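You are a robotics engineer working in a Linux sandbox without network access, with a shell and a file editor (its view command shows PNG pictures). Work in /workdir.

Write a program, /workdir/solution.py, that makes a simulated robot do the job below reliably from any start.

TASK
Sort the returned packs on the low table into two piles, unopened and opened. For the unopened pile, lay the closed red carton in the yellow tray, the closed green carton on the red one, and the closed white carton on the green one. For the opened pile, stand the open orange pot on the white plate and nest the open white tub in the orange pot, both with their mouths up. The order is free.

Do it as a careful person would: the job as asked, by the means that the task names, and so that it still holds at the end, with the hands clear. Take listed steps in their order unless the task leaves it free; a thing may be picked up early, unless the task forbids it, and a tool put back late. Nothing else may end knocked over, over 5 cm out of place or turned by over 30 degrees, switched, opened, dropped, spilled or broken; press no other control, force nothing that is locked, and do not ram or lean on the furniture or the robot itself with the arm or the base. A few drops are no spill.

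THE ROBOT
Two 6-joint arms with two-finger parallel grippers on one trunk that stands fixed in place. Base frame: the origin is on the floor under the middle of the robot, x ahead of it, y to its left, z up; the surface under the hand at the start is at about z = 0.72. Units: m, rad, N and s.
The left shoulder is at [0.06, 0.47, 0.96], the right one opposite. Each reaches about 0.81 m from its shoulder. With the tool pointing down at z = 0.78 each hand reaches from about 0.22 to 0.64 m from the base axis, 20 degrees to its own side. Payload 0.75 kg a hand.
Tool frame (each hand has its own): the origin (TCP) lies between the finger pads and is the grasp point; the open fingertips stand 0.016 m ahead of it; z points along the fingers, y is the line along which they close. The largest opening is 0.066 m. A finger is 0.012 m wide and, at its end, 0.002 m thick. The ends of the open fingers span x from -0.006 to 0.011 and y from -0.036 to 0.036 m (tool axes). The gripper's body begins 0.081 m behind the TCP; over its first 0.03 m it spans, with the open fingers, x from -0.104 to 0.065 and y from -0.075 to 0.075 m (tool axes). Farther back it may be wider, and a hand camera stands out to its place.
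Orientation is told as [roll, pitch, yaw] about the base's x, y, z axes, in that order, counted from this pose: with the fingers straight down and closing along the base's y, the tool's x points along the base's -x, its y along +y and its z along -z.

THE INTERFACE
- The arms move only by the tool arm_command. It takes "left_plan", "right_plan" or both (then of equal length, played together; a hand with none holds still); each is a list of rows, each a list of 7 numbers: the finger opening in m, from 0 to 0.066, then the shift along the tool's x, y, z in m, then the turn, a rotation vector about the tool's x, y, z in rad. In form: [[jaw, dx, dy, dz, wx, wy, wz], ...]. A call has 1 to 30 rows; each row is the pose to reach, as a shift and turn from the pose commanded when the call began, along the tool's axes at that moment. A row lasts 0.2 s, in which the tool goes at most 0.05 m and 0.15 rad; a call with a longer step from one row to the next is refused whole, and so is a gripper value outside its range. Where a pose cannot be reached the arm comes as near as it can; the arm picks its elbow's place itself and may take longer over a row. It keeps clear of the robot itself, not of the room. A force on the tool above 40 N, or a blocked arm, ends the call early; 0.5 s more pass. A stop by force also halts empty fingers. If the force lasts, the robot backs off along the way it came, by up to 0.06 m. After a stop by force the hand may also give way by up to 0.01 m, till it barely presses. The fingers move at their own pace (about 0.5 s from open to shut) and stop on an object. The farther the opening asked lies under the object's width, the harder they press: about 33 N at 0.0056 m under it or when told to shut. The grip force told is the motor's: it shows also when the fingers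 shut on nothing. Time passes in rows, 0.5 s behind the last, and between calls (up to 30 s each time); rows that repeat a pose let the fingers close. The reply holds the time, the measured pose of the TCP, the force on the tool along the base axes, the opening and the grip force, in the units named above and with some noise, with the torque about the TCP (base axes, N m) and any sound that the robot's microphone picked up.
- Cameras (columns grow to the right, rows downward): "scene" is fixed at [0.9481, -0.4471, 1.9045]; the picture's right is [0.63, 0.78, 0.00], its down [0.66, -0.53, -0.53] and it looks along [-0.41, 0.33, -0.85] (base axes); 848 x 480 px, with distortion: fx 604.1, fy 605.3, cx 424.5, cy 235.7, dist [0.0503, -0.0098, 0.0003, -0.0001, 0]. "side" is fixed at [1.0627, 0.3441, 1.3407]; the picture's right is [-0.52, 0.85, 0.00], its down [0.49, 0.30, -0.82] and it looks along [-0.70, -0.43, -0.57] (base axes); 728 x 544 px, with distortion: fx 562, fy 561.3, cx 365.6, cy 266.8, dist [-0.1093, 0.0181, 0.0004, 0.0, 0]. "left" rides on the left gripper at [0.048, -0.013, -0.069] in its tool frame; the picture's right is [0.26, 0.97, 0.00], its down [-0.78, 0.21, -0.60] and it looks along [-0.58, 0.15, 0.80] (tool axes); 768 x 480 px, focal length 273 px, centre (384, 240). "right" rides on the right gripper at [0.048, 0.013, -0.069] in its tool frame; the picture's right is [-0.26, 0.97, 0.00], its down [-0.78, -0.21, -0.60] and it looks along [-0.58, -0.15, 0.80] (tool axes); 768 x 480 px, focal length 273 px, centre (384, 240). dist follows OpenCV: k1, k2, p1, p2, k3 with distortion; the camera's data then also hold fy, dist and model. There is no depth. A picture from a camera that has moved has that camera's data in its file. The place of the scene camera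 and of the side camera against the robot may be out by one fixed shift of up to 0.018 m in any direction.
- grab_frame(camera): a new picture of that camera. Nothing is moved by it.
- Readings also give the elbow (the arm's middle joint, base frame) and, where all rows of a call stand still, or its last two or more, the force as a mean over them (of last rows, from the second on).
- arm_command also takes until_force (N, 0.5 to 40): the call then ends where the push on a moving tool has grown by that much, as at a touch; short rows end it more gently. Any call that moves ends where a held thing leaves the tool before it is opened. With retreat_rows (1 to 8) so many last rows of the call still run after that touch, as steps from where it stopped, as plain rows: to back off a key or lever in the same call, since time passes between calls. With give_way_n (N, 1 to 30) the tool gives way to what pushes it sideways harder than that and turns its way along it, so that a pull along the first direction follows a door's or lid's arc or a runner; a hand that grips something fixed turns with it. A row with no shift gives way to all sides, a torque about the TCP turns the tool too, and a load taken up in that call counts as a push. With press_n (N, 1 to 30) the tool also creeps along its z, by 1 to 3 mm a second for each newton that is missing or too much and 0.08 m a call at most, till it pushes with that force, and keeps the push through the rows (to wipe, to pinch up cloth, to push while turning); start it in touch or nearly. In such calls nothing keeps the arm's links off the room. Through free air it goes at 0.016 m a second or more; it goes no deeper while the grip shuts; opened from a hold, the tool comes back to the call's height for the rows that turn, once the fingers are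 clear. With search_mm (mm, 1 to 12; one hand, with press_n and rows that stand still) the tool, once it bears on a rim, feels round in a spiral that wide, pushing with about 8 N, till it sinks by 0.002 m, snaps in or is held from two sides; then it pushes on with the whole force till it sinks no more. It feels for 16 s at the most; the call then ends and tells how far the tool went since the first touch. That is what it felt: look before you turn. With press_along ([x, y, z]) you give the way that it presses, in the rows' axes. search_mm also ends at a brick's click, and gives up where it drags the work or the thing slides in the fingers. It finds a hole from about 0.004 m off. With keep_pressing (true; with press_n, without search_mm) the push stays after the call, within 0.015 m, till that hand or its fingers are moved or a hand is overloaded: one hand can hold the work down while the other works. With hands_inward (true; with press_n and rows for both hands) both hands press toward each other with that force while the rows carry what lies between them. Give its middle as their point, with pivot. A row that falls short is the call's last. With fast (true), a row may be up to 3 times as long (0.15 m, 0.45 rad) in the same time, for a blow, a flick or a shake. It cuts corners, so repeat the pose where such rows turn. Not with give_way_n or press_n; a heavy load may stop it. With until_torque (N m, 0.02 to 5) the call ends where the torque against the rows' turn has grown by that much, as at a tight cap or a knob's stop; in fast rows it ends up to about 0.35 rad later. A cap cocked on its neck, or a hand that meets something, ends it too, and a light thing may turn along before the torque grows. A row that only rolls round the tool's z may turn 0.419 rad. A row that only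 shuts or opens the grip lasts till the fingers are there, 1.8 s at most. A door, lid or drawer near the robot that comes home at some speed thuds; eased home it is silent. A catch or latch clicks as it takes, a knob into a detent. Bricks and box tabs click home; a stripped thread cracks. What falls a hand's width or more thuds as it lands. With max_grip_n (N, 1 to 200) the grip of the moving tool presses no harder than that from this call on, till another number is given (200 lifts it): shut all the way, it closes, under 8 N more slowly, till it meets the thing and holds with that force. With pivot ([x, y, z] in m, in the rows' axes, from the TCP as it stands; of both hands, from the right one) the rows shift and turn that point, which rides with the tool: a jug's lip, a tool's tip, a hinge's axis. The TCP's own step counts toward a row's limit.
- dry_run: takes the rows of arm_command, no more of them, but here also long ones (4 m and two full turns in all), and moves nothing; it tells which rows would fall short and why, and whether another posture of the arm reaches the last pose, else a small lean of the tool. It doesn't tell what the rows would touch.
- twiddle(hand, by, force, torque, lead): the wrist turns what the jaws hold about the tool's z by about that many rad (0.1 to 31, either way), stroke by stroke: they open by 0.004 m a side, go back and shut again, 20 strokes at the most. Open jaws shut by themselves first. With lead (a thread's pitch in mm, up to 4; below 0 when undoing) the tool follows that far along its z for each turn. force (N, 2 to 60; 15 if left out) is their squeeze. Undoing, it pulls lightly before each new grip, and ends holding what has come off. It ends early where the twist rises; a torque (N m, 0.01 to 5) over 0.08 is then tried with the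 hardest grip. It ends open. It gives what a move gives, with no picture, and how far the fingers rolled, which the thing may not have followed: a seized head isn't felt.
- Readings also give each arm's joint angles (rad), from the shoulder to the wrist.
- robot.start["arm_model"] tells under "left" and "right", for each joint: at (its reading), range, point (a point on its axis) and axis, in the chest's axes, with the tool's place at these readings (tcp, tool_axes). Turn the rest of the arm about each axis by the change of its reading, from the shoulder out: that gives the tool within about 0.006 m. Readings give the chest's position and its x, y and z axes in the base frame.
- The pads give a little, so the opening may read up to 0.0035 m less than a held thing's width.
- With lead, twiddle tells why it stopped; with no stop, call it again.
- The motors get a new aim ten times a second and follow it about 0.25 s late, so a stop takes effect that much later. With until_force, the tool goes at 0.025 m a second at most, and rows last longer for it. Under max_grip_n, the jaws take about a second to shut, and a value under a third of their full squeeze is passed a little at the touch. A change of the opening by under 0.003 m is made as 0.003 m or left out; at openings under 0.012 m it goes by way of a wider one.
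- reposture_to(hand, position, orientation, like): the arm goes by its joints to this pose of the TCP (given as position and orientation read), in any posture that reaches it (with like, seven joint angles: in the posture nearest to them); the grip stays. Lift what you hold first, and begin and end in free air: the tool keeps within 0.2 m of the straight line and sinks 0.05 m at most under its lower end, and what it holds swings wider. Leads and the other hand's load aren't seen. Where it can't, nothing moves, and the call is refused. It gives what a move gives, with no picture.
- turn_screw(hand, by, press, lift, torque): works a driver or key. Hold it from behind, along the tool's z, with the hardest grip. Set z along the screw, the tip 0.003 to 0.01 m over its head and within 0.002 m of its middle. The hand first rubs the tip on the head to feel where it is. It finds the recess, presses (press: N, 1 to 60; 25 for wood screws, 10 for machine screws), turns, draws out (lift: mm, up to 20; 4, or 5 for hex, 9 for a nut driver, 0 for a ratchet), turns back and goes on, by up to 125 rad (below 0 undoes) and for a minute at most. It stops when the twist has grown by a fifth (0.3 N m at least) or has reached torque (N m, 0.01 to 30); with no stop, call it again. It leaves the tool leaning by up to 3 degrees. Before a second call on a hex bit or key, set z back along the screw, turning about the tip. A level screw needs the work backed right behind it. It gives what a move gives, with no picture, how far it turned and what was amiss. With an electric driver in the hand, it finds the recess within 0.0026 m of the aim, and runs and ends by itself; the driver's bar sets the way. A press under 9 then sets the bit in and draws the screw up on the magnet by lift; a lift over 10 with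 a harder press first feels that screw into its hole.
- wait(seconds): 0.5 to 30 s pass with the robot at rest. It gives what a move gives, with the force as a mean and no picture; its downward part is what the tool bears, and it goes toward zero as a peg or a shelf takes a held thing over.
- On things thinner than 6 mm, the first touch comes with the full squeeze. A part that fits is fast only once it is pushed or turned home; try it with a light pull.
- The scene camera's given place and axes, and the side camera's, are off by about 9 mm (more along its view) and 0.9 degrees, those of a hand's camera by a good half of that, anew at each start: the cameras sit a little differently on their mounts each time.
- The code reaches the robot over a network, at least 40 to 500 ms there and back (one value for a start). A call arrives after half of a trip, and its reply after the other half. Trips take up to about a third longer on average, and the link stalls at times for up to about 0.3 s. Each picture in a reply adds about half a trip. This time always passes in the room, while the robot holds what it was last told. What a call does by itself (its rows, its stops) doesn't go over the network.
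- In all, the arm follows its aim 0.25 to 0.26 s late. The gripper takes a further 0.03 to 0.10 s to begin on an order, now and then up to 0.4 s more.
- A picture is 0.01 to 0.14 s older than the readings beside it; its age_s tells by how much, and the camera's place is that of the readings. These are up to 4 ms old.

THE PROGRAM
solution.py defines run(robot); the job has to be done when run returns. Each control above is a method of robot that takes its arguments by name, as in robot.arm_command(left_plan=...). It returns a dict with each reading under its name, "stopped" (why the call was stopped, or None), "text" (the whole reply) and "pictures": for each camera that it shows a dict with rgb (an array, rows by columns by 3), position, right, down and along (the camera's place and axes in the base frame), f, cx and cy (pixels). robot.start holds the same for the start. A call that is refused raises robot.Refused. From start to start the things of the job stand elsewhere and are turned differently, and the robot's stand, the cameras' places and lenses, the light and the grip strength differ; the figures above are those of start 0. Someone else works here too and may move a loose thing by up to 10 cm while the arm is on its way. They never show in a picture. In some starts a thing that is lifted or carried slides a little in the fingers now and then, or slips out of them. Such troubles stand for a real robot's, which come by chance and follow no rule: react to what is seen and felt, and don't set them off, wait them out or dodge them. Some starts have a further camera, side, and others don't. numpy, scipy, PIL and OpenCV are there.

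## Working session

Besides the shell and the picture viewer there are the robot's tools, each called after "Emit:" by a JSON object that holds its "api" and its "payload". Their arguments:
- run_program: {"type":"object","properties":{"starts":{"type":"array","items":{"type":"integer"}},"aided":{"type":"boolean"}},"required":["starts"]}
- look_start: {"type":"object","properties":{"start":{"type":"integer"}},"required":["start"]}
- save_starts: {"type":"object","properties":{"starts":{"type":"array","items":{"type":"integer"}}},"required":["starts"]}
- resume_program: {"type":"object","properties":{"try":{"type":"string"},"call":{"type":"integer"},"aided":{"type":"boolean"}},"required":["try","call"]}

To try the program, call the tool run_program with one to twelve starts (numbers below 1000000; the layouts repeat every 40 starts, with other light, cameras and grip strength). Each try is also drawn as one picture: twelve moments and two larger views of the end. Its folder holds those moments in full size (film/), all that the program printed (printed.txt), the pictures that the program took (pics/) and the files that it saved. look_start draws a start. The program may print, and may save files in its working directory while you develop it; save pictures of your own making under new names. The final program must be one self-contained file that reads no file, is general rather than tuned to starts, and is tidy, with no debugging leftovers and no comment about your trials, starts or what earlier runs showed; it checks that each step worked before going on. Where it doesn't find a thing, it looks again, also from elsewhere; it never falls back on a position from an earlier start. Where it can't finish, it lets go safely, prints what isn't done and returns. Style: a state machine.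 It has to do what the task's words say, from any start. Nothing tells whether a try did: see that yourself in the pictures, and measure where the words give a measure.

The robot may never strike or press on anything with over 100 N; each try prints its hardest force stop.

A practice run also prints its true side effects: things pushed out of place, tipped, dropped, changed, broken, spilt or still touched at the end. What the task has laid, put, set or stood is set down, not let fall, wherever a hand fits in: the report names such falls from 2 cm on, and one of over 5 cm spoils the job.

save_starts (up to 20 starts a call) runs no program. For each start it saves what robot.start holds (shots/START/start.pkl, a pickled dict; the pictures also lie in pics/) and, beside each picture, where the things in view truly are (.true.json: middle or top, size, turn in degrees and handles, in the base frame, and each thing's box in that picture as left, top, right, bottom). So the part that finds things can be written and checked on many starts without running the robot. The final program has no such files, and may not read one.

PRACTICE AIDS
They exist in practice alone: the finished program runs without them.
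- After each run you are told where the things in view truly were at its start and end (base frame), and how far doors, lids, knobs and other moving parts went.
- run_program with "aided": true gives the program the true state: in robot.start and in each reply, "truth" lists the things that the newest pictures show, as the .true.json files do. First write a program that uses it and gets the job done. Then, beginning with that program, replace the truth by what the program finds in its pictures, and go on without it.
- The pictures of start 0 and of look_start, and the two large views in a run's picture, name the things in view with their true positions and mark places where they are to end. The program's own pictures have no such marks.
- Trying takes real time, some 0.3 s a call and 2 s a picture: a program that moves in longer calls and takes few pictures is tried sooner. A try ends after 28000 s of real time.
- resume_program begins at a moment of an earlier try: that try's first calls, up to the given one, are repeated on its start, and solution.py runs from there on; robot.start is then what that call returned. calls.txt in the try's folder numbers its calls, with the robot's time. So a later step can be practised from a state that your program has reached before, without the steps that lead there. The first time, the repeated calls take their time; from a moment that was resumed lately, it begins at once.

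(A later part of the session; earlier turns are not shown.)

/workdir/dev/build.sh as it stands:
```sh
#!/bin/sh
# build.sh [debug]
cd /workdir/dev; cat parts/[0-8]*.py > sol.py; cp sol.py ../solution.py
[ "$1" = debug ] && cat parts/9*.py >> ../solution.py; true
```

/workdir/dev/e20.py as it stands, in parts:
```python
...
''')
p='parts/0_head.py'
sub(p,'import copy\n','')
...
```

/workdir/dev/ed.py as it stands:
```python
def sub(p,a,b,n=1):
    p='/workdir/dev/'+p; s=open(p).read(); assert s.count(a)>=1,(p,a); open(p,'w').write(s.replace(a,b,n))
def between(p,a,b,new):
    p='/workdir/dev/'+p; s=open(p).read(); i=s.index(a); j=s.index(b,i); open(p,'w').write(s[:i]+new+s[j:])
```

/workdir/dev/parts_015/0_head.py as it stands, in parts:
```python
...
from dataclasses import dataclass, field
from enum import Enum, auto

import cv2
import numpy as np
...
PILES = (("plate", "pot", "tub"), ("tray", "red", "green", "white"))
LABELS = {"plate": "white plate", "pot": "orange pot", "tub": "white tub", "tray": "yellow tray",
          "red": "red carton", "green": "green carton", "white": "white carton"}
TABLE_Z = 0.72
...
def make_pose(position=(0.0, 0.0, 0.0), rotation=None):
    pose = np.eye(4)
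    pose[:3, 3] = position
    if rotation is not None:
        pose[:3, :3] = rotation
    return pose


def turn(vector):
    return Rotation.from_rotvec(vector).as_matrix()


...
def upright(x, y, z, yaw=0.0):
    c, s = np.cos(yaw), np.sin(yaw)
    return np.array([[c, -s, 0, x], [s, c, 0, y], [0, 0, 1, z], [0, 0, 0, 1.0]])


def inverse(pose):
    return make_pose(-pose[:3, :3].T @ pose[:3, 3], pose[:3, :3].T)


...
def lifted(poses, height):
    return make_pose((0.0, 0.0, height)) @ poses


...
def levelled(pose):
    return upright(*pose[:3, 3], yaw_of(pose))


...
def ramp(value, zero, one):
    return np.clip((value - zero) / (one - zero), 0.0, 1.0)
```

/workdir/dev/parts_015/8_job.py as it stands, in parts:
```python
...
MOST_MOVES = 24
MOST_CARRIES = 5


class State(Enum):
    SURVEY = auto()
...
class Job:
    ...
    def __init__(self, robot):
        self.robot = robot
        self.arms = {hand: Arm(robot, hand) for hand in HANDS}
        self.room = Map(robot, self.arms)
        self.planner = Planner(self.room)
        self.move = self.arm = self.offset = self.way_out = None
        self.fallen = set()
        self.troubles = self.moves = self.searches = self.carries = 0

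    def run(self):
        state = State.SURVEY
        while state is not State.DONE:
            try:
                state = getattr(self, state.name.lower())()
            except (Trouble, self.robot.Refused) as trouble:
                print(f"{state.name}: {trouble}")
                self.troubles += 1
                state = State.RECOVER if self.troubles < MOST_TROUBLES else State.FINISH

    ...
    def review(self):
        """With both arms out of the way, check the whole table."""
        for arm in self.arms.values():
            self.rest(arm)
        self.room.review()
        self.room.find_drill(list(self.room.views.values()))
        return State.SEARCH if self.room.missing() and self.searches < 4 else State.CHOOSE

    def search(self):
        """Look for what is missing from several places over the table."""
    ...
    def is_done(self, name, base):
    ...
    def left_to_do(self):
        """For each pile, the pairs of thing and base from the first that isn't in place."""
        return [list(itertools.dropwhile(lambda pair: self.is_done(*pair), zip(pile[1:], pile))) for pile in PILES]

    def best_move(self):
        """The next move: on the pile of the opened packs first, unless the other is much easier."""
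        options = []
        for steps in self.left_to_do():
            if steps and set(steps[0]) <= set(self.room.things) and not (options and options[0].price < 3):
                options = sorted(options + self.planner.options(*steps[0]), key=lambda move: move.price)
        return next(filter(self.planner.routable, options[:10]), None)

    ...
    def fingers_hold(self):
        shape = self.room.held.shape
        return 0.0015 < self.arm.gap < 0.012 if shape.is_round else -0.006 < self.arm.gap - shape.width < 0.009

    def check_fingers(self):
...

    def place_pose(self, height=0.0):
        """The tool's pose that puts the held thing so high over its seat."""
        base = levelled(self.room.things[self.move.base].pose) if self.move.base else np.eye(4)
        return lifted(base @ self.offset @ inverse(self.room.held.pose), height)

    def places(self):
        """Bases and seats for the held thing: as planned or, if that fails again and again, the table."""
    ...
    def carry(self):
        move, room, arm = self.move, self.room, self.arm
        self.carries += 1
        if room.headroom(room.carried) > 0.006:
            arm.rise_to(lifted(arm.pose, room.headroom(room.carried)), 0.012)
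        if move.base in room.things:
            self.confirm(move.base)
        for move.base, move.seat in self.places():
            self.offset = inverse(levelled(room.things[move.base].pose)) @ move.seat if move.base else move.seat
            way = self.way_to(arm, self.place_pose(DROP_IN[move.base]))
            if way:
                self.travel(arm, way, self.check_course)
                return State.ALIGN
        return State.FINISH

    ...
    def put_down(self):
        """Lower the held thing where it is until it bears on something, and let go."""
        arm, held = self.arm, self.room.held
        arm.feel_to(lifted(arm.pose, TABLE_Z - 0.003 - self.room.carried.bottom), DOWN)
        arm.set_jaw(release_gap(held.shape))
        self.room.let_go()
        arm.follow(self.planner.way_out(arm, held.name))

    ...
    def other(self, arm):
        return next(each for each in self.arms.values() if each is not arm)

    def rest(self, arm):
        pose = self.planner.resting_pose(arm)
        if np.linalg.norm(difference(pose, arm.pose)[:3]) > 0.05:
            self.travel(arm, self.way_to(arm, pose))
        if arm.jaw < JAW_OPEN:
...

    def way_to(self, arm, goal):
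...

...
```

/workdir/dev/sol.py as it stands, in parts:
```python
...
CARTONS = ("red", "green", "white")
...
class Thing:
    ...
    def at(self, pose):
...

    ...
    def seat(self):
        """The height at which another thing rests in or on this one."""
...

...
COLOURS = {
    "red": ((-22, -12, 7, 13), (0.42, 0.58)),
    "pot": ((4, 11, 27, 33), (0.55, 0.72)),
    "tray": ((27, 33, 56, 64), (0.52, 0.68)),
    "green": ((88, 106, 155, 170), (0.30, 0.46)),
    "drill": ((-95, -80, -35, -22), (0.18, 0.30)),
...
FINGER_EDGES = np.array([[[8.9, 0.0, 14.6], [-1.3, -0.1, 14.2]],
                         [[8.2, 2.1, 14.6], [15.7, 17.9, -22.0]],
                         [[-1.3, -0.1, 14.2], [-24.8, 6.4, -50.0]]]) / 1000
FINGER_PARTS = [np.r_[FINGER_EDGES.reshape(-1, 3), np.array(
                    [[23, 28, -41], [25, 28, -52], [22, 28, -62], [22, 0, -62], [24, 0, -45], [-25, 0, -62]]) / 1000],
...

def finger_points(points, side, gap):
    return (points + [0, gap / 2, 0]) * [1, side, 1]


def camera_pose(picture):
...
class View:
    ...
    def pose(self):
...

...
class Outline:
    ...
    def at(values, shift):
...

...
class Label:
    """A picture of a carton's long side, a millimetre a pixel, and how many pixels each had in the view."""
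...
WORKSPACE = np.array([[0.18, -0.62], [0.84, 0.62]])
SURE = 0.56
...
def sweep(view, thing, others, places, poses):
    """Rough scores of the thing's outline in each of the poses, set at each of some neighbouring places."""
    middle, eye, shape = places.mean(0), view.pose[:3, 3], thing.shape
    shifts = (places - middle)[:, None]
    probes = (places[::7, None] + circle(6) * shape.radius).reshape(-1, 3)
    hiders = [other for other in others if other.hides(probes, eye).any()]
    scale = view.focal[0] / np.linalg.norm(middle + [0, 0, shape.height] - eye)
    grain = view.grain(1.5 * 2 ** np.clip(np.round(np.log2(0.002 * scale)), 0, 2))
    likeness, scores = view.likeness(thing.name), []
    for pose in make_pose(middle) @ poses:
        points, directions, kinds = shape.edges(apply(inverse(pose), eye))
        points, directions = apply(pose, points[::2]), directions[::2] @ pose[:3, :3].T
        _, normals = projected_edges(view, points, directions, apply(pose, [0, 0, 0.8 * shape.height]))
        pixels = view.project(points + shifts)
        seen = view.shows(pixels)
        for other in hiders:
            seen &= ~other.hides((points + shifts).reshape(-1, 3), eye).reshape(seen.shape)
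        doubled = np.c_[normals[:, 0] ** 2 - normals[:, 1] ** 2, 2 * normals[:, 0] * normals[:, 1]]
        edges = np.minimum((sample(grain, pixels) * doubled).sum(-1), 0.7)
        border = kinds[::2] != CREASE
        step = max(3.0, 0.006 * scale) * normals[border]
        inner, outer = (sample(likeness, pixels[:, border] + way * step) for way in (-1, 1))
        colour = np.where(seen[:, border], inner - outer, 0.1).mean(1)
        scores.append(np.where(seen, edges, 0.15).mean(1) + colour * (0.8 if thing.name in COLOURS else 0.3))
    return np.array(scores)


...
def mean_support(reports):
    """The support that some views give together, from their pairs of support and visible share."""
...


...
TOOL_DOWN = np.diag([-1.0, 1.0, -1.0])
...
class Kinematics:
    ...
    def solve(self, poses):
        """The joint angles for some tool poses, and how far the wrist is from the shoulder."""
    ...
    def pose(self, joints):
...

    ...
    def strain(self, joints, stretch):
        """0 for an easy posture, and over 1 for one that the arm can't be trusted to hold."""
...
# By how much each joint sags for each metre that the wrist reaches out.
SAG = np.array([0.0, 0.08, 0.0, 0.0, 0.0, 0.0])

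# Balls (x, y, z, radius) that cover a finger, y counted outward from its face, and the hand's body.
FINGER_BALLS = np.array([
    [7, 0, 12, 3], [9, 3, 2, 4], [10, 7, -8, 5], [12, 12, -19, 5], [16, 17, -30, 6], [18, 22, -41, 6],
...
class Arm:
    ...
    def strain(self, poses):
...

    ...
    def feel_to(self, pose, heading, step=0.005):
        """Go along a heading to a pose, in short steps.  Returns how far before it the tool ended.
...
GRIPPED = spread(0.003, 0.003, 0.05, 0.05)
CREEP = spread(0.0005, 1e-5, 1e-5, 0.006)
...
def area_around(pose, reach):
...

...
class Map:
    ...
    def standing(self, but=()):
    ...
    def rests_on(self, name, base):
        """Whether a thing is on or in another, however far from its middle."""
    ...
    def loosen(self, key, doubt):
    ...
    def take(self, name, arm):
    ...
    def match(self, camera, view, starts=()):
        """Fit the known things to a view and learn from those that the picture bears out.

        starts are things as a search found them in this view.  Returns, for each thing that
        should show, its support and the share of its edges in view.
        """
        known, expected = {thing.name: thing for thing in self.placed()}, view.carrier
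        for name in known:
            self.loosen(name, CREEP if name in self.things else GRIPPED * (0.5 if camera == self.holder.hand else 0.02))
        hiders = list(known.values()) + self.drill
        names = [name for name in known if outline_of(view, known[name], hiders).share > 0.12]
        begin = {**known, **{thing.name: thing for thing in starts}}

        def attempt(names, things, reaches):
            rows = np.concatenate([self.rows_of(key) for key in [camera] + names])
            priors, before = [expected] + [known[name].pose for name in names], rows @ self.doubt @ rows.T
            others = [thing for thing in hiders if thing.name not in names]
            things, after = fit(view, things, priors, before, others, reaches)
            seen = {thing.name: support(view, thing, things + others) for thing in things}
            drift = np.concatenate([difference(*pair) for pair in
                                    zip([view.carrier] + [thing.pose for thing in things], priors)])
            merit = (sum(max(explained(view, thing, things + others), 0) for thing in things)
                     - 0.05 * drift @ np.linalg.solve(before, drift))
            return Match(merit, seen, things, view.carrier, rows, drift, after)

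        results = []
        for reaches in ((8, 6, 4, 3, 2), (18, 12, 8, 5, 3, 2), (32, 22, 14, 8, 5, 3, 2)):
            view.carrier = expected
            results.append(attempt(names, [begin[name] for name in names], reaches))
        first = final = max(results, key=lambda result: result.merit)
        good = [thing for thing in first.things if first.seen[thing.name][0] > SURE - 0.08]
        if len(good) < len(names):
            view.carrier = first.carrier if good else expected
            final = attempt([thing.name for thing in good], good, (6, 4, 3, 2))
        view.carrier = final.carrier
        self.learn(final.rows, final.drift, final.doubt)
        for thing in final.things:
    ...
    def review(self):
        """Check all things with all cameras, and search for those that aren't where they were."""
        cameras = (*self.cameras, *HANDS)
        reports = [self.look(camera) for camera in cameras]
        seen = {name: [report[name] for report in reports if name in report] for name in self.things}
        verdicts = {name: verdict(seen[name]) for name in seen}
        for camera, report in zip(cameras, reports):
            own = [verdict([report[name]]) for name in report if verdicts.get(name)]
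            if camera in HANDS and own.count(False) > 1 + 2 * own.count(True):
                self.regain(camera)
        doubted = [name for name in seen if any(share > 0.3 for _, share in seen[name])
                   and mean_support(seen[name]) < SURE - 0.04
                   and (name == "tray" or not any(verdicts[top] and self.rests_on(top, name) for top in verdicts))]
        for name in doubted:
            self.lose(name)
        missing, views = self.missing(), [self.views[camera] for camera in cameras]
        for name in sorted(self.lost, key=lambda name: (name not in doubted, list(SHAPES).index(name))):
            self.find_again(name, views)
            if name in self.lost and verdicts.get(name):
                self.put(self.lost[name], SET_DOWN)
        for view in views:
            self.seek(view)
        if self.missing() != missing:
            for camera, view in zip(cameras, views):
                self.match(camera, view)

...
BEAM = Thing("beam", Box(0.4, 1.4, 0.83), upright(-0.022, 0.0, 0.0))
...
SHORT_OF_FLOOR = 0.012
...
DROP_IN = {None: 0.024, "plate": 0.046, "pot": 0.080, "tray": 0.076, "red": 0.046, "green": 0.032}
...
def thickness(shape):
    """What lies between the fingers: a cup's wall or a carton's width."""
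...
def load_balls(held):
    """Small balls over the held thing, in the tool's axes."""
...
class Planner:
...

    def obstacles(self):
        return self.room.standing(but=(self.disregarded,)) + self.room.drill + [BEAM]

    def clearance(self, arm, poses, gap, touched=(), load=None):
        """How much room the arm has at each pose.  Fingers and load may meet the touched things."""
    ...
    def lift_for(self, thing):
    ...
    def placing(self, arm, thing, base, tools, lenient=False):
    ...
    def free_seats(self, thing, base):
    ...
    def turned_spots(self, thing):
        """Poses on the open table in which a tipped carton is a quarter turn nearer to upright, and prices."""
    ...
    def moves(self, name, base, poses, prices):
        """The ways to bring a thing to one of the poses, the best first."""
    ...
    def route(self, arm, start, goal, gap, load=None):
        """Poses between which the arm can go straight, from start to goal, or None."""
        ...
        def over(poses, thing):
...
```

```bash
cd /workdir/dev && awk 'length>108 {print FILENAME":"FNR": "$0}' parts/[0-8]*.py
```

```text
parts/1_shapes.py:192:         return np.hypot(np.maximum(level, 0), np.maximum(above, 0)) + np.minimum(np.maximum(level, above), 0)
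parts/2_view.py:19:                     [[23, 28, -41], [25, 28, -52], [22, 28, -62], [22, 0, -62], [24, 0, -45], [-25, 0, -62]]) / 1000],
parts/2_view.py:343:     return Label(patch - cv2.GaussianBlur(patch, (0, 0), 6), max(np.linalg.det(steps), 0) / np.linalg.norm(steps))
parts/3_search.py:64:         scores.append(np.where(seen, edges, 0.15).mean(1) + colour * (0.8 if thing.name in COLOURS else 0.3))
parts/3_search.py:153:         return minimize(misfit, seed, method="Nelder-Mead", options={"initial_simplex": simplex, "maxfev": 70})
parts/5_arm.py:126:                 if "force" in (reply["stopped"] or "") and self.kinematics.solve(self.aim[None])[1][0] > 0.555:
parts/6_map.py:179:             self.loosen(name, CREEP if name in self.things else GRIPPED * (0.5 if camera == self.holder.hand else 0.02))
parts/6_map.py:242:         """Search views for a lost thing: near where it was and then all over, as it lay and then tumbled."""
parts/6_map.py:249:         for levels, tumbled in itertools.product((near, [(TABLE_Z, WORKSPACE)]), (False, True)[:1 + (name in CARTONS)]):
parts/6_map.py:250:             results += filter(None, [search(views, last, others, z, area, tumbled=tumbled) for z, area in levels])
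parts/6_map.py:266:             found = search([view], thing, starts, thing.pose[2, 3], area_around(thing.pose, 0.11), lean=0.06)
parts/6_map.py:305:                    and (name == "tray" or not any(verdicts[top] and self.rests_on(top, name) for top in verdicts))]
parts/7_plan.py:19: DEMANDS = ((0.022, 0.15, 0.7, 70, 12, True), (0.022, 0.15, 0.95, 70, 12, True), (0.018, 0.10, 0.95, 100, 3, True),
parts/7_plan.py:20:            (0.018, 0.10, 0.95, 100, 3, False), (0.013, 0.05, 1.0, 400, 0, False), (0.004, 0.0, 1.0, 400, 0, False))
parts/7_plan.py:54:         places = [(make_pose((0.0, side * middle, z), turn([-side * flare, 0.0, 0.0])), 0.0) for side in (-1, 1)]
parts/7_plan.py:97:         local = np.r_[local, [upright(x, y, base.shape.seat + SHORT_OF_FLOOR * (k > 0), yaw) for x, y, yaw, k in places]]
parts/7_plan.py:99:         prices = (10 * np.linalg.norm(local[:, :2, 3], axis=1) + 0.4 * np.abs(local[:, 0, 0] * local[:, 1, 0])
parts/7_plan.py:147:             near = ((low < hull.max(0)) & (high > hull.min(0))).all(1) & ~(meeting & (thing.name in touched))
parts/7_plan.py:163:                 room[possible] = np.minimum(room[possible], self.clearance(arm, poses[possible], gap, touched))
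parts/7_plan.py:165:         prices = (1.6 * strain ** 4 + 1.5 * ramp(strain, 0.78, 1.0) + 4 * np.maximum(1 - room / 0.028, 0) ** 3
parts/7_plan.py:216:         """Poses on the open table in which a tipped carton is a quarter turn nearer to upright, and prices."""
parts/7_plan.py:226:         return poses, 3 * np.linalg.norm(poses[:, :2, 3] - thing.pose[:2, 3], axis=1) + ramp(far, 0.48, 0.62)
parts/7_plan.py:230:         return (None, *self.turned_spots(thing)) if thing.turns_to_upright else (base, *self.free_seats(thing, base))
parts/7_plan.py:235:         if any(self.room.rests_on(other.name, name) for other in self.room.standing(but=(self.disregarded,))):
parts/7_plan.py:246:                                + np.where(jaw > needed, narrow + extras, np.inf) for (jaw, narrow), slant in ways])
parts/7_plan.py:296:                 found += self.moves(other.name, None, spots, helps[0].price + 1.0 + 3 * ramp(near, 0.22, 0.1))
parts/7_plan.py:314:         way = self.route(take.arm, lifted(tool, self.lift_for(thing)), lifted(move.seat @ take.grip, DROP_IN[move.base]),
parts/7_plan.py:327:         totals = prices + (0.02 if base else 0.5) * swing + self.placing(arm, held, base, tools, lenient=True)
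parts/7_plan.py:336:             return (tight ** 2).sum() + 0.3 * abs(slant) + flat + 2 * ramp(arm.strain(poses).max(), 0.95, 1.1)
parts/7_plan.py:361:             between = np.linalg.norm(centres[:, :, None] - other[:, :3], axis=-1) - other[:, 3] - radii[:, None]
parts/7_plan.py:382:             bystanders = [thing for thing in self.room.standing(but=(self.disregarded,)) if not over(ends, thing).any()]
parts/7_plan.py:396:         poses = [lifted(end, height) for end in (start, goal) for height in (0.02, 0.045, 0.07, 0.1, 0.14, 0.2)]
parts/7_plan.py:401:             x, y, z = (1 - share) * start[:3, 3] + share * goal[:3, 3] + self.random.normal(0, [0.07, 0.07, 0])
parts/7_plan.py:404:             poses += [make_pose((x, y, height), axes) for height in (z + 0.3 * self.random.uniform() ** 2, *levels)]
parts/8_job.py:78:         for x, y in [place - [0.1, 0.0] for place in lost] + [(0.42, 0.0), (0.32, 0.2), (0.32, -0.2), (0.5, 0.25), (0.5, -0.25)]:
parts/8_job.py:80:             poses = np.array([make_pose((np.clip(x, 0.27, 0.55), y, z), TOOL_DOWN) for z in (0.92, 0.98, 1.04, 1.1)])
parts/8_job.py:117:         return [list(itertools.dropwhile(lambda pair: self.is_done(*pair), zip(pile[1:], pile))) for pile in PILES]
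parts/8_job.py:128:         """Pick a move, with a shallow grip if need be.  What fell into its place is set down anew if it can be."""
parts/8_job.py:186:         return 0.0015 < self.arm.gap < 0.012 if shape.is_round else -0.006 < self.arm.gap - shape.width < 0.009
parts/8_job.py:233:             self.offset = inverse(levelled(room.things[move.base].pose)) @ move.seat if move.base else move.seat
parts/8_job.py:259:             if np.linalg.norm(off[:2]) < 0.005 and -0.015 < off[2] < 0.01 and np.linalg.norm(off[3:]) < 0.05:
parts/8_job.py:319:         steps = [self.put_down] * bool(self.room.held) + [lambda arm=arm: self.rest(arm) for arm in self.arms.values()]
parts/8_job.py:325:         undone = [f"{LABELS[name]} on the {LABELS[base]}" for steps in self.left_to_do() for name, base in steps]
```

```bash
cd /workdir/dev && cat > e30.py <<'E'
from ed import *
S,V,F,A,M,P,J=['parts/'+n+'.py' for n in ('1_shapes','2_view','3_search','5_arm','6_map','7_plan','8_job')]
sub(S,"""        return np.hypot(np.maximum(level, 0), np.maximum(above, 0)) + np.minimum(np.maximum(level, above), 0)
""","""        inside = np.minimum(np.maximum(level, above), 0)
        return np.hypot(np.maximum(level, 0), np.maximum(above, 0)) + inside
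""")
between(V,"FINGER_PARTS = [","\n\n\ndef finger_points","""FINGER_ROOT = np.array([[23, 28, -41], [25, 28, -52], [22, 28, -62], [22, 0, -62], [24, 0, -45],
                        [-25, 0, -62]]) / 1000
FINGER_PARTS = [np.r_[FINGER_EDGES.reshape(-1, 3), FINGER_ROOT],
                np.array(list(itertools.product((-25, 21), (-4, 42), (-62, -78)))) / 1000]""")
sub(V,"""    return Label(patch - cv2.GaussianBlur(patch, (0, 0), 6), max(np.linalg.det(steps), 0) / np.linalg.norm(steps))
""","""    sharpness = max(np.linalg.det(steps), 0) / np.linalg.norm(steps)
    return Label(patch - cv2.GaussianBlur(patch, (0, 0), 6), sharpness)
""")
sub(F,"""        colour = np.where(seen[:, border], inner - outer, 0.1).mean(1)
        scores.append(np.where(seen, edges, 0.15).mean(1) + colour * (0.8 if thing.name in COLOURS else 0.3))
""","""        colour = np.where(seen[:, border], inner - outer, 0.1).mean(1)
        colour *= 0.8 if thing.name in COLOURS else 0.3
        scores.append(np.where(seen, edges, 0.15).mean(1) + colour)
""")
sub(F,"""        return minimize(misfit, seed, method="Nelder-Mead", options={"initial_simplex": simplex, "maxfev": 70})
""","""        options = {"initial_simplex": simplex, "maxfev": 70}
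        return minimize(misfit, seed, method="Nelder-Mead", options=options)
""")
sub(A,"""                if "force" in (reply["stopped"] or "") and self.kinematics.solve(self.aim[None])[1][0] > 0.555:
""","""                stretch = self.kinematics.solve(self.reading[None])[1][0]
                if "force" in (reply["stopped"] or "") and stretch > NEARLY_STRAIGHT:
""")
sub(A,"""SAG = np.array([0.0, 0.08, 0.0, 0.0, 0.0, 0.0])
""","""SAG = np.array([0.0, 0.08, 0.0, 0.0, 0.0, 0.0])
# The distance from shoulder to wrist from which on the joints' friction may read as a large force.
NEARLY_STRAIGHT = 0.555
""")
sub(M,"""        for name in known:
            self.loosen(name, CREEP if name in self.things else GRIPPED * (0.5 if camera == self.holder.hand else 0.02))
""","""        for name in self.things:
            self.loosen(name, CREEP)
        if self.held:
            self.loosen(self.held.name, GRIPPED * (0.5 if camera == self.holder.hand else 0.02))
""")
sub(M,'''"""Search views for a lost thing: near where it was and then all over, as it lay and then tumbled."""''',
      '''"""Search views for a lost thing: nearby and then all over, as it lay and then tumbled."""''')
sub(M,"""        results = []
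        for levels, tumbled in itertools.product((near, [(TABLE_Z, WORKSPACE)]), (False, True)[:1 + (name in CARTONS)]):
            results += filter(None, [search(views, last, others, z, area, tumbled=tumbled) for z, area in levels])
""","""        results, manners = [], (False, True) if name in CARTONS else (False,)
        for levels, tumbled in itertools.product((near, [(TABLE_Z, WORKSPACE)]), manners):
            finds = [search(views, last, others, z, area, tumbled=tumbled) for z, area in levels]
            results += filter(None, finds)
""")
sub(M,"""            found = search([view], thing, starts, thing.pose[2, 3], area_around(thing.pose, 0.11), lean=0.06)
""","""            area = area_around(thing.pose, 0.11)
            found = search([view], thing, starts, thing.pose[2, 3], area, lean=0.06)
""")
sub(M,"""        doubted = [name for name in seen if any(share > 0.3 for _, share in seen[name])
                   and mean_support(seen[name]) < SURE - 0.04
                   and (name == "tray" or not any(verdicts[top] and self.rests_on(top, name) for top in verdicts))]
""","""        covered = [name for name in seen if name != "tray"
                   and any(verdicts[top] and self.rests_on(top, name) for top in verdicts)]
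        doubted = [name for name in seen if any(share > 0.3 for _, share in seen[name])
                   and mean_support(seen[name]) < SURE - 0.04 and name not in covered]
""")
between(P,"DEMANDS = ((","TURNS = ","""DEMANDS = ((0.022, 0.15, 0.70, 70, 12, True),
           (0.022, 0.15, 0.95, 70, 12, True),
           (0.018, 0.10, 0.95, 100, 3, True),
           (0.018, 0.10, 0.95, 100, 3, False),
           (0.013, 0.05, 1.00, 400, 0, False),
           (0.004, 0.00, 1.00, 400, 0, False))
""")
sub(P,"""        places = [(make_pose((0.0, side * middle, z), turn([-side * flare, 0.0, 0.0])), 0.0) for side in (-1, 1)]
""","""        places = [(make_pose((0.0, side * middle, z), turn([-side * flare, 0.0, 0.0])), 0.0)
                  for side in (-1, 1)]
""")
sub(P,"""        local = np.r_[local, [upright(x, y, base.shape.seat + SHORT_OF_FLOOR * (k > 0), yaw) for x, y, yaw, k in places]]
""","""        local = np.r_[local, [upright(x, y, base.shape.seat + SHORT_OF_FLOOR * (k > 0), yaw)
                              for x, y, yaw, k in places]]
""")
sub(P,"""        prices = (10 * np.linalg.norm(local[:, :2, 3], axis=1) + 0.4 * np.abs(local[:, 0, 0] * local[:, 1, 0])
                  + 2.0 * (local[:, 2, 3] > base.shape.seat))
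""","""        aside, askew = np.linalg.norm(local[:, :2, 3], axis=1), np.abs(local[:, 0, 0] * local[:, 1, 0])
        prices = 10 * aside + 0.4 * askew + 2.0 * (local[:, 2, 3] > base.shape.seat)
""")
sub(P,"""            near = ((low < hull.max(0)) & (high > hull.min(0))).all(1) & ~(meeting & (thing.name in touched))
""","""            near = ((low < hull.max(0)) & (high > hull.min(0))).all(1)
            near &= ~(meeting & (thing.name in touched))
""")
sub(P,"""                room[possible] = np.minimum(room[possible], self.clearance(arm, poses[possible], gap, touched))
""","""                here = self.clearance(arm, poses[possible], gap, touched)
                room[possible] = np.minimum(room[possible], here)
""")
sub(P,"""        prices = (1.6 * strain ** 4 + 1.5 * ramp(strain, 0.78, 1.0) + 4 * np.maximum(1 - room / 0.028, 0) ** 3
                  + twist ** 2 @ [0.08, 0.04])
""","""        prices = (1.6 * strain ** 4 + 1.5 * ramp(strain, 0.78, 1.0)
                  + 4 * np.maximum(1 - room / 0.028, 0) ** 3 + twist ** 2 @ [0.08, 0.04])
""")
sub(P,'''"""Poses on the open table in which a tipped carton is a quarter turn nearer to upright, and prices."""''',
      '''"""Poses on the table that bring a tipped carton a quarter turn nearer to upright, and prices."""''')
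sub(P,"""        return poses, 3 * np.linalg.norm(poses[:, :2, 3] - thing.pose[:2, 3], axis=1) + ramp(far, 0.48, 0.62)
""","""        away = np.linalg.norm(poses[:, :2, 3] - thing.pose[:2, 3], axis=1)
        return poses, 3 * away + ramp(far, 0.48, 0.62)
""")
sub(P,"""        return (None, *self.turned_spots(thing)) if thing.turns_to_upright else (base, *self.free_seats(thing, base))
""","""        if thing.turns_to_upright:
            return (None, *self.turned_spots(thing))
        return (base, *self.free_seats(thing, base))
""")
sub(P,"""        if any(self.room.rests_on(other.name, name) for other in self.room.standing(but=(self.disregarded,))):
""","""        if any(self.room.rests_on(other.name, name) for other in self.heeded()):
""")
sub(P,"""    def obstacles(self):
        return self.room.standing(but=(self.disregarded,)) + self.room.drill + [BEAM]
""","""    def heeded(self):
        return self.room.standing(but=(self.disregarded,))

    def obstacles(self):
        return self.heeded() + self.room.drill + [BEAM]
""")
sub(P,"""                               + np.where(jaw > needed, narrow + extras, np.inf) for (jaw, narrow), slant in ways])
""","""                               + np.where(jaw > needed, narrow + extras, np.inf)
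                               for (jaw, narrow), slant in ways])
""")
sub(P,"""                found += self.moves(other.name, None, spots, helps[0].price + 1.0 + 3 * ramp(near, 0.22, 0.1))
""","""                prices = helps[0].price + 1.0 + 3 * ramp(near, 0.22, 0.1)
                found += self.moves(other.name, None, spots, prices)
""")
sub(P,"""        way = self.route(take.arm, lifted(tool, self.lift_for(thing)), lifted(move.seat @ take.grip, DROP_IN[move.base]),
                         thickness(thing.shape), load_balls(thing.at(inverse(take.grip))))
""","""        ends = lifted(tool, self.lift_for(thing)), lifted(move.seat @ take.grip, DROP_IN[move.base])
        way = self.route(take.arm, *ends, thickness(thing.shape), load_balls(thing.at(inverse(take.grip))))
""")
sub(P,"""        totals = prices + (0.02 if base else 0.5) * swing + self.placing(arm, held, base, tools, lenient=True)
""","""        efforts = self.placing(arm, held, base, tools, lenient=True)
        totals = prices + (0.02 if base else 0.5) * swing + efforts
""")
sub(P,"""            return (tight ** 2).sum() + 0.3 * abs(slant) + flat + 2 * ramp(arm.strain(poses).max(), 0.95, 1.1)
""","""            strained = ramp(arm.strain(poses).max(), 0.95, 1.1)
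            return (tight ** 2).sum() + 0.3 * abs(slant) + flat + 2 * strained
""")
sub(P,"""            between = np.linalg.norm(centres[:, :, None] - other[:, :3], axis=-1) - other[:, 3] - radii[:, None]
""","""            between = np.linalg.norm(centres[:, :, None] - other[:, :3], axis=-1)
            between -= other[:, 3] + radii[:, None]
""")
sub(P,"""[thing for thing in self.room.standing(but=(self.disregarded,)) if not over(ends, thing).any()]""","""[thing for thing in self.heeded() if not over(ends, thing).any()]""")
sub(P,"""        poses = [lifted(end, height) for end in (start, goal) for height in (0.02, 0.045, 0.07, 0.1, 0.14, 0.2)]
""","""        poses = [lifted(end, height) for end in (start, goal)
                 for height in (0.02, 0.045, 0.07, 0.1, 0.14, 0.2)]
""")
sub(P,"""            x, y, z = (1 - share) * start[:3, 3] + share * goal[:3, 3] + self.random.normal(0, [0.07, 0.07, 0])
""","""            aside = self.random.normal(0, [0.07, 0.07, 0])
            x, y, z = (1 - share) * start[:3, 3] + share * goal[:3, 3] + aside
""")
sub(P,"""            poses += [make_pose((x, y, height), axes) for height in (z + 0.3 * self.random.uniform() ** 2, *levels)]
""","""            heights = (z + 0.3 * self.random.uniform() ** 2, *levels)
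            poses += [make_pose((x, y, height), axes) for height in heights]
""")
sub(J,"""MOST_CARRIES = 5
""","""MOST_CARRIES = 5
MOST_SEARCHES = 4
LOOKOUTS = [(0.42, 0.0), (0.32, 0.2), (0.32, -0.2), (0.5, 0.25), (0.5, -0.25)]
""")
sub(J,"self.searches < 4","self.searches < MOST_SEARCHES")
sub(J,"""        for x, y in [place - [0.1, 0.0] for place in lost] + [(0.42, 0.0), (0.32, 0.2), (0.32, -0.2), (0.5, 0.25), (0.5, -0.25)]:
""","""        for x, y in [place - [0.1, 0.0] for place in lost] + LOOKOUTS:
""")
sub(J,"""            poses = np.array([make_pose((np.clip(x, 0.27, 0.55), y, z), TOOL_DOWN) for z in (0.92, 0.98, 1.04, 1.1)])
""","""            poses = np.array([make_pose((np.clip(x, 0.27, 0.55), y, z), TOOL_DOWN)
                              for z in (0.92, 0.98, 1.04, 1.1)])
""")
sub(J,"""        return [list(itertools.dropwhile(lambda pair: self.is_done(*pair), zip(pile[1:], pile))) for pile in PILES]
""","""        return [list(itertools.dropwhile(lambda pair: self.is_done(*pair), zip(pile[1:], pile)))
                for pile in PILES]
""")
sub(J,'''        """Pick a move, with a shallow grip if need be.  What fell into its place is set down anew if it can be."""
        self.moves += 1
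        for self.planner.shallow in (False, True) if self.moves <= MOST_MOVES else ():
            self.move = self.best_move()
''','''        """Pick a move, with a shallow grip if need be.

        A thing that fell into its place is taken and set down anew, if a hand can get at it.
        """
        self.moves += 1
        for shallow in (False, True) if self.moves <= MOST_MOVES else ():
            self.planner.shallow = shallow
            self.move = self.best_move()
''')
sub(J,"""        shape = self.room.held.shape
        return 0.0015 < self.arm.gap < 0.012 if shape.is_round else -0.006 < self.arm.gap - shape.width < 0.009
""","""        shape, gap = self.room.held.shape, self.arm.gap
        return 0.0015 < gap < 0.012 if shape.is_round else -0.006 < gap - shape.width < 0.009
""")
sub(J,'''    def place_pose(self, height=0.0):
        """The tool's pose that puts the held thing so high over its seat."""
        base = levelled(self.room.things[self.move.base].pose) if self.move.base else np.eye(4)
        return lifted(base @ self.offset @ inverse(self.room.held.pose), height)
''','''    def base_pose(self):
        return levelled(self.room.things[self.move.base].pose) if self.move.base else np.eye(4)

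    def place_pose(self, height=0.0):
        """The tool's pose that puts the held thing so high over its seat."""
        return lifted(self.base_pose() @ self.offset @ inverse(self.room.held.pose), height)
''')
sub(J,"""        for move.base, move.seat in self.places():
            self.offset = inverse(levelled(room.things[move.base].pose)) @ move.seat if move.base else move.seat
            way = self.way_to(arm, self.place_pose(DROP_IN[move.base]))
""","""        for base, seat in self.places():
            move.base, move.seat = base, seat
            self.offset = inverse(self.base_pose()) @ seat
            way = self.way_to(arm, self.place_pose(DROP_IN[base]))
""")
sub(J,"""            if np.linalg.norm(off[:2]) < 0.005 and -0.015 < off[2] < 0.01 and np.linalg.norm(off[3:]) < 0.05:
                self.way_out = self.arm.pose
                return State.SET_DOWN
            if np.linalg.norm(off[:2]) > 0.03:
""","""            aside, askew = np.linalg.norm(off[:2]), np.linalg.norm(off[3:])
            if aside < 0.005 and -0.015 < off[2] < 0.01 and askew < 0.05:
                self.way_out = self.arm.pose
                return State.SET_DOWN
            if aside > 0.03:
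""")
sub(J,"""        steps = [self.put_down] * bool(self.room.held) + [lambda arm=arm: self.rest(arm) for arm in self.arms.values()]
        for step in steps:
            try:
                step()
            except (Trouble, self.robot.Refused) as trouble:
                print(f"FINISH: {trouble}")
        undone = [f"{LABELS[name]} on the {LABELS[base]}" for steps in self.left_to_do() for name, base in steps]
""","""        for step in [self.put_down] + [partial(self.rest, arm) for arm in self.arms.values()]:
            try:
                step()
            except self.faults as fault:
                print(f"FINISH: {fault}")
        undone = [f"{LABELS[name]} on the {LABELS[base]}"
                  for steps in self.left_to_do() for name, base in steps]
""")
sub(J,"""        arm, held = self.arm, self.room.held
        arm.feel_to(lifted""","""        arm, held = self.arm, self.room.held
        if held is None:
            return
        arm.feel_to(lifted""")
sub(J,"""            except (Trouble, self.robot.Refused) as trouble:
                print(f"{state.name}: {trouble}")
""","""            except self.faults as fault:
                print(f"{state.name}: {fault}")
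""")
sub(J,"""        self.robot = robot
        self.arms = {hand""","""        self.faults = (Trouble, robot.Refused, LookupError, ValueError)
        self.arms = {hand""")
sub('parts/0_head.py',"from enum import Enum, auto\n","from enum import Enum, auto\nfrom functools import partial\n")
E
python e30.py && ./build.sh && awk 'length>108 {print FILENAME":"FNR": "$0}' parts/[0-8]*.py; grep -n "self.robot" parts/8_job.py; export OMP_NUM_THREADS=1 OPENBLAS_NUM_THREADS=1; (time timeout 500 python t8.py "[0,5,29]") 2>&1 | tail -8
```

```text
0  pot:r35/1.0(12s) tub:r35/1.1 red:l42r14o15s/7.9(27s) gre:l40/1.6 whi:l40/1.7
5  pot:r16/0.3(13s) tub:r20/0.4 red>T:l21r7/10.9(13s) red:l30o15/8.3(18s) gre:l30o12s/2.3(10s) whi:l31r7o14/3.4
29  pot:r25/0.6 tub:r30/0.8 red:l31r7o15/8.4(10s) gre>T:l7r7/4.2 gre:l40/1.5 whi>T:l5/3.0 whi:l45/1.5

real	2m58.794s
user	2m54.460s
sys	0m2.658s
```

```bash
cd /workdir/dev && cp ../solution.py sol_015.py && tail -5 ../solution.py
```

```text
                self.check_fingers()


def run(robot):
    Job(robot).run()
```

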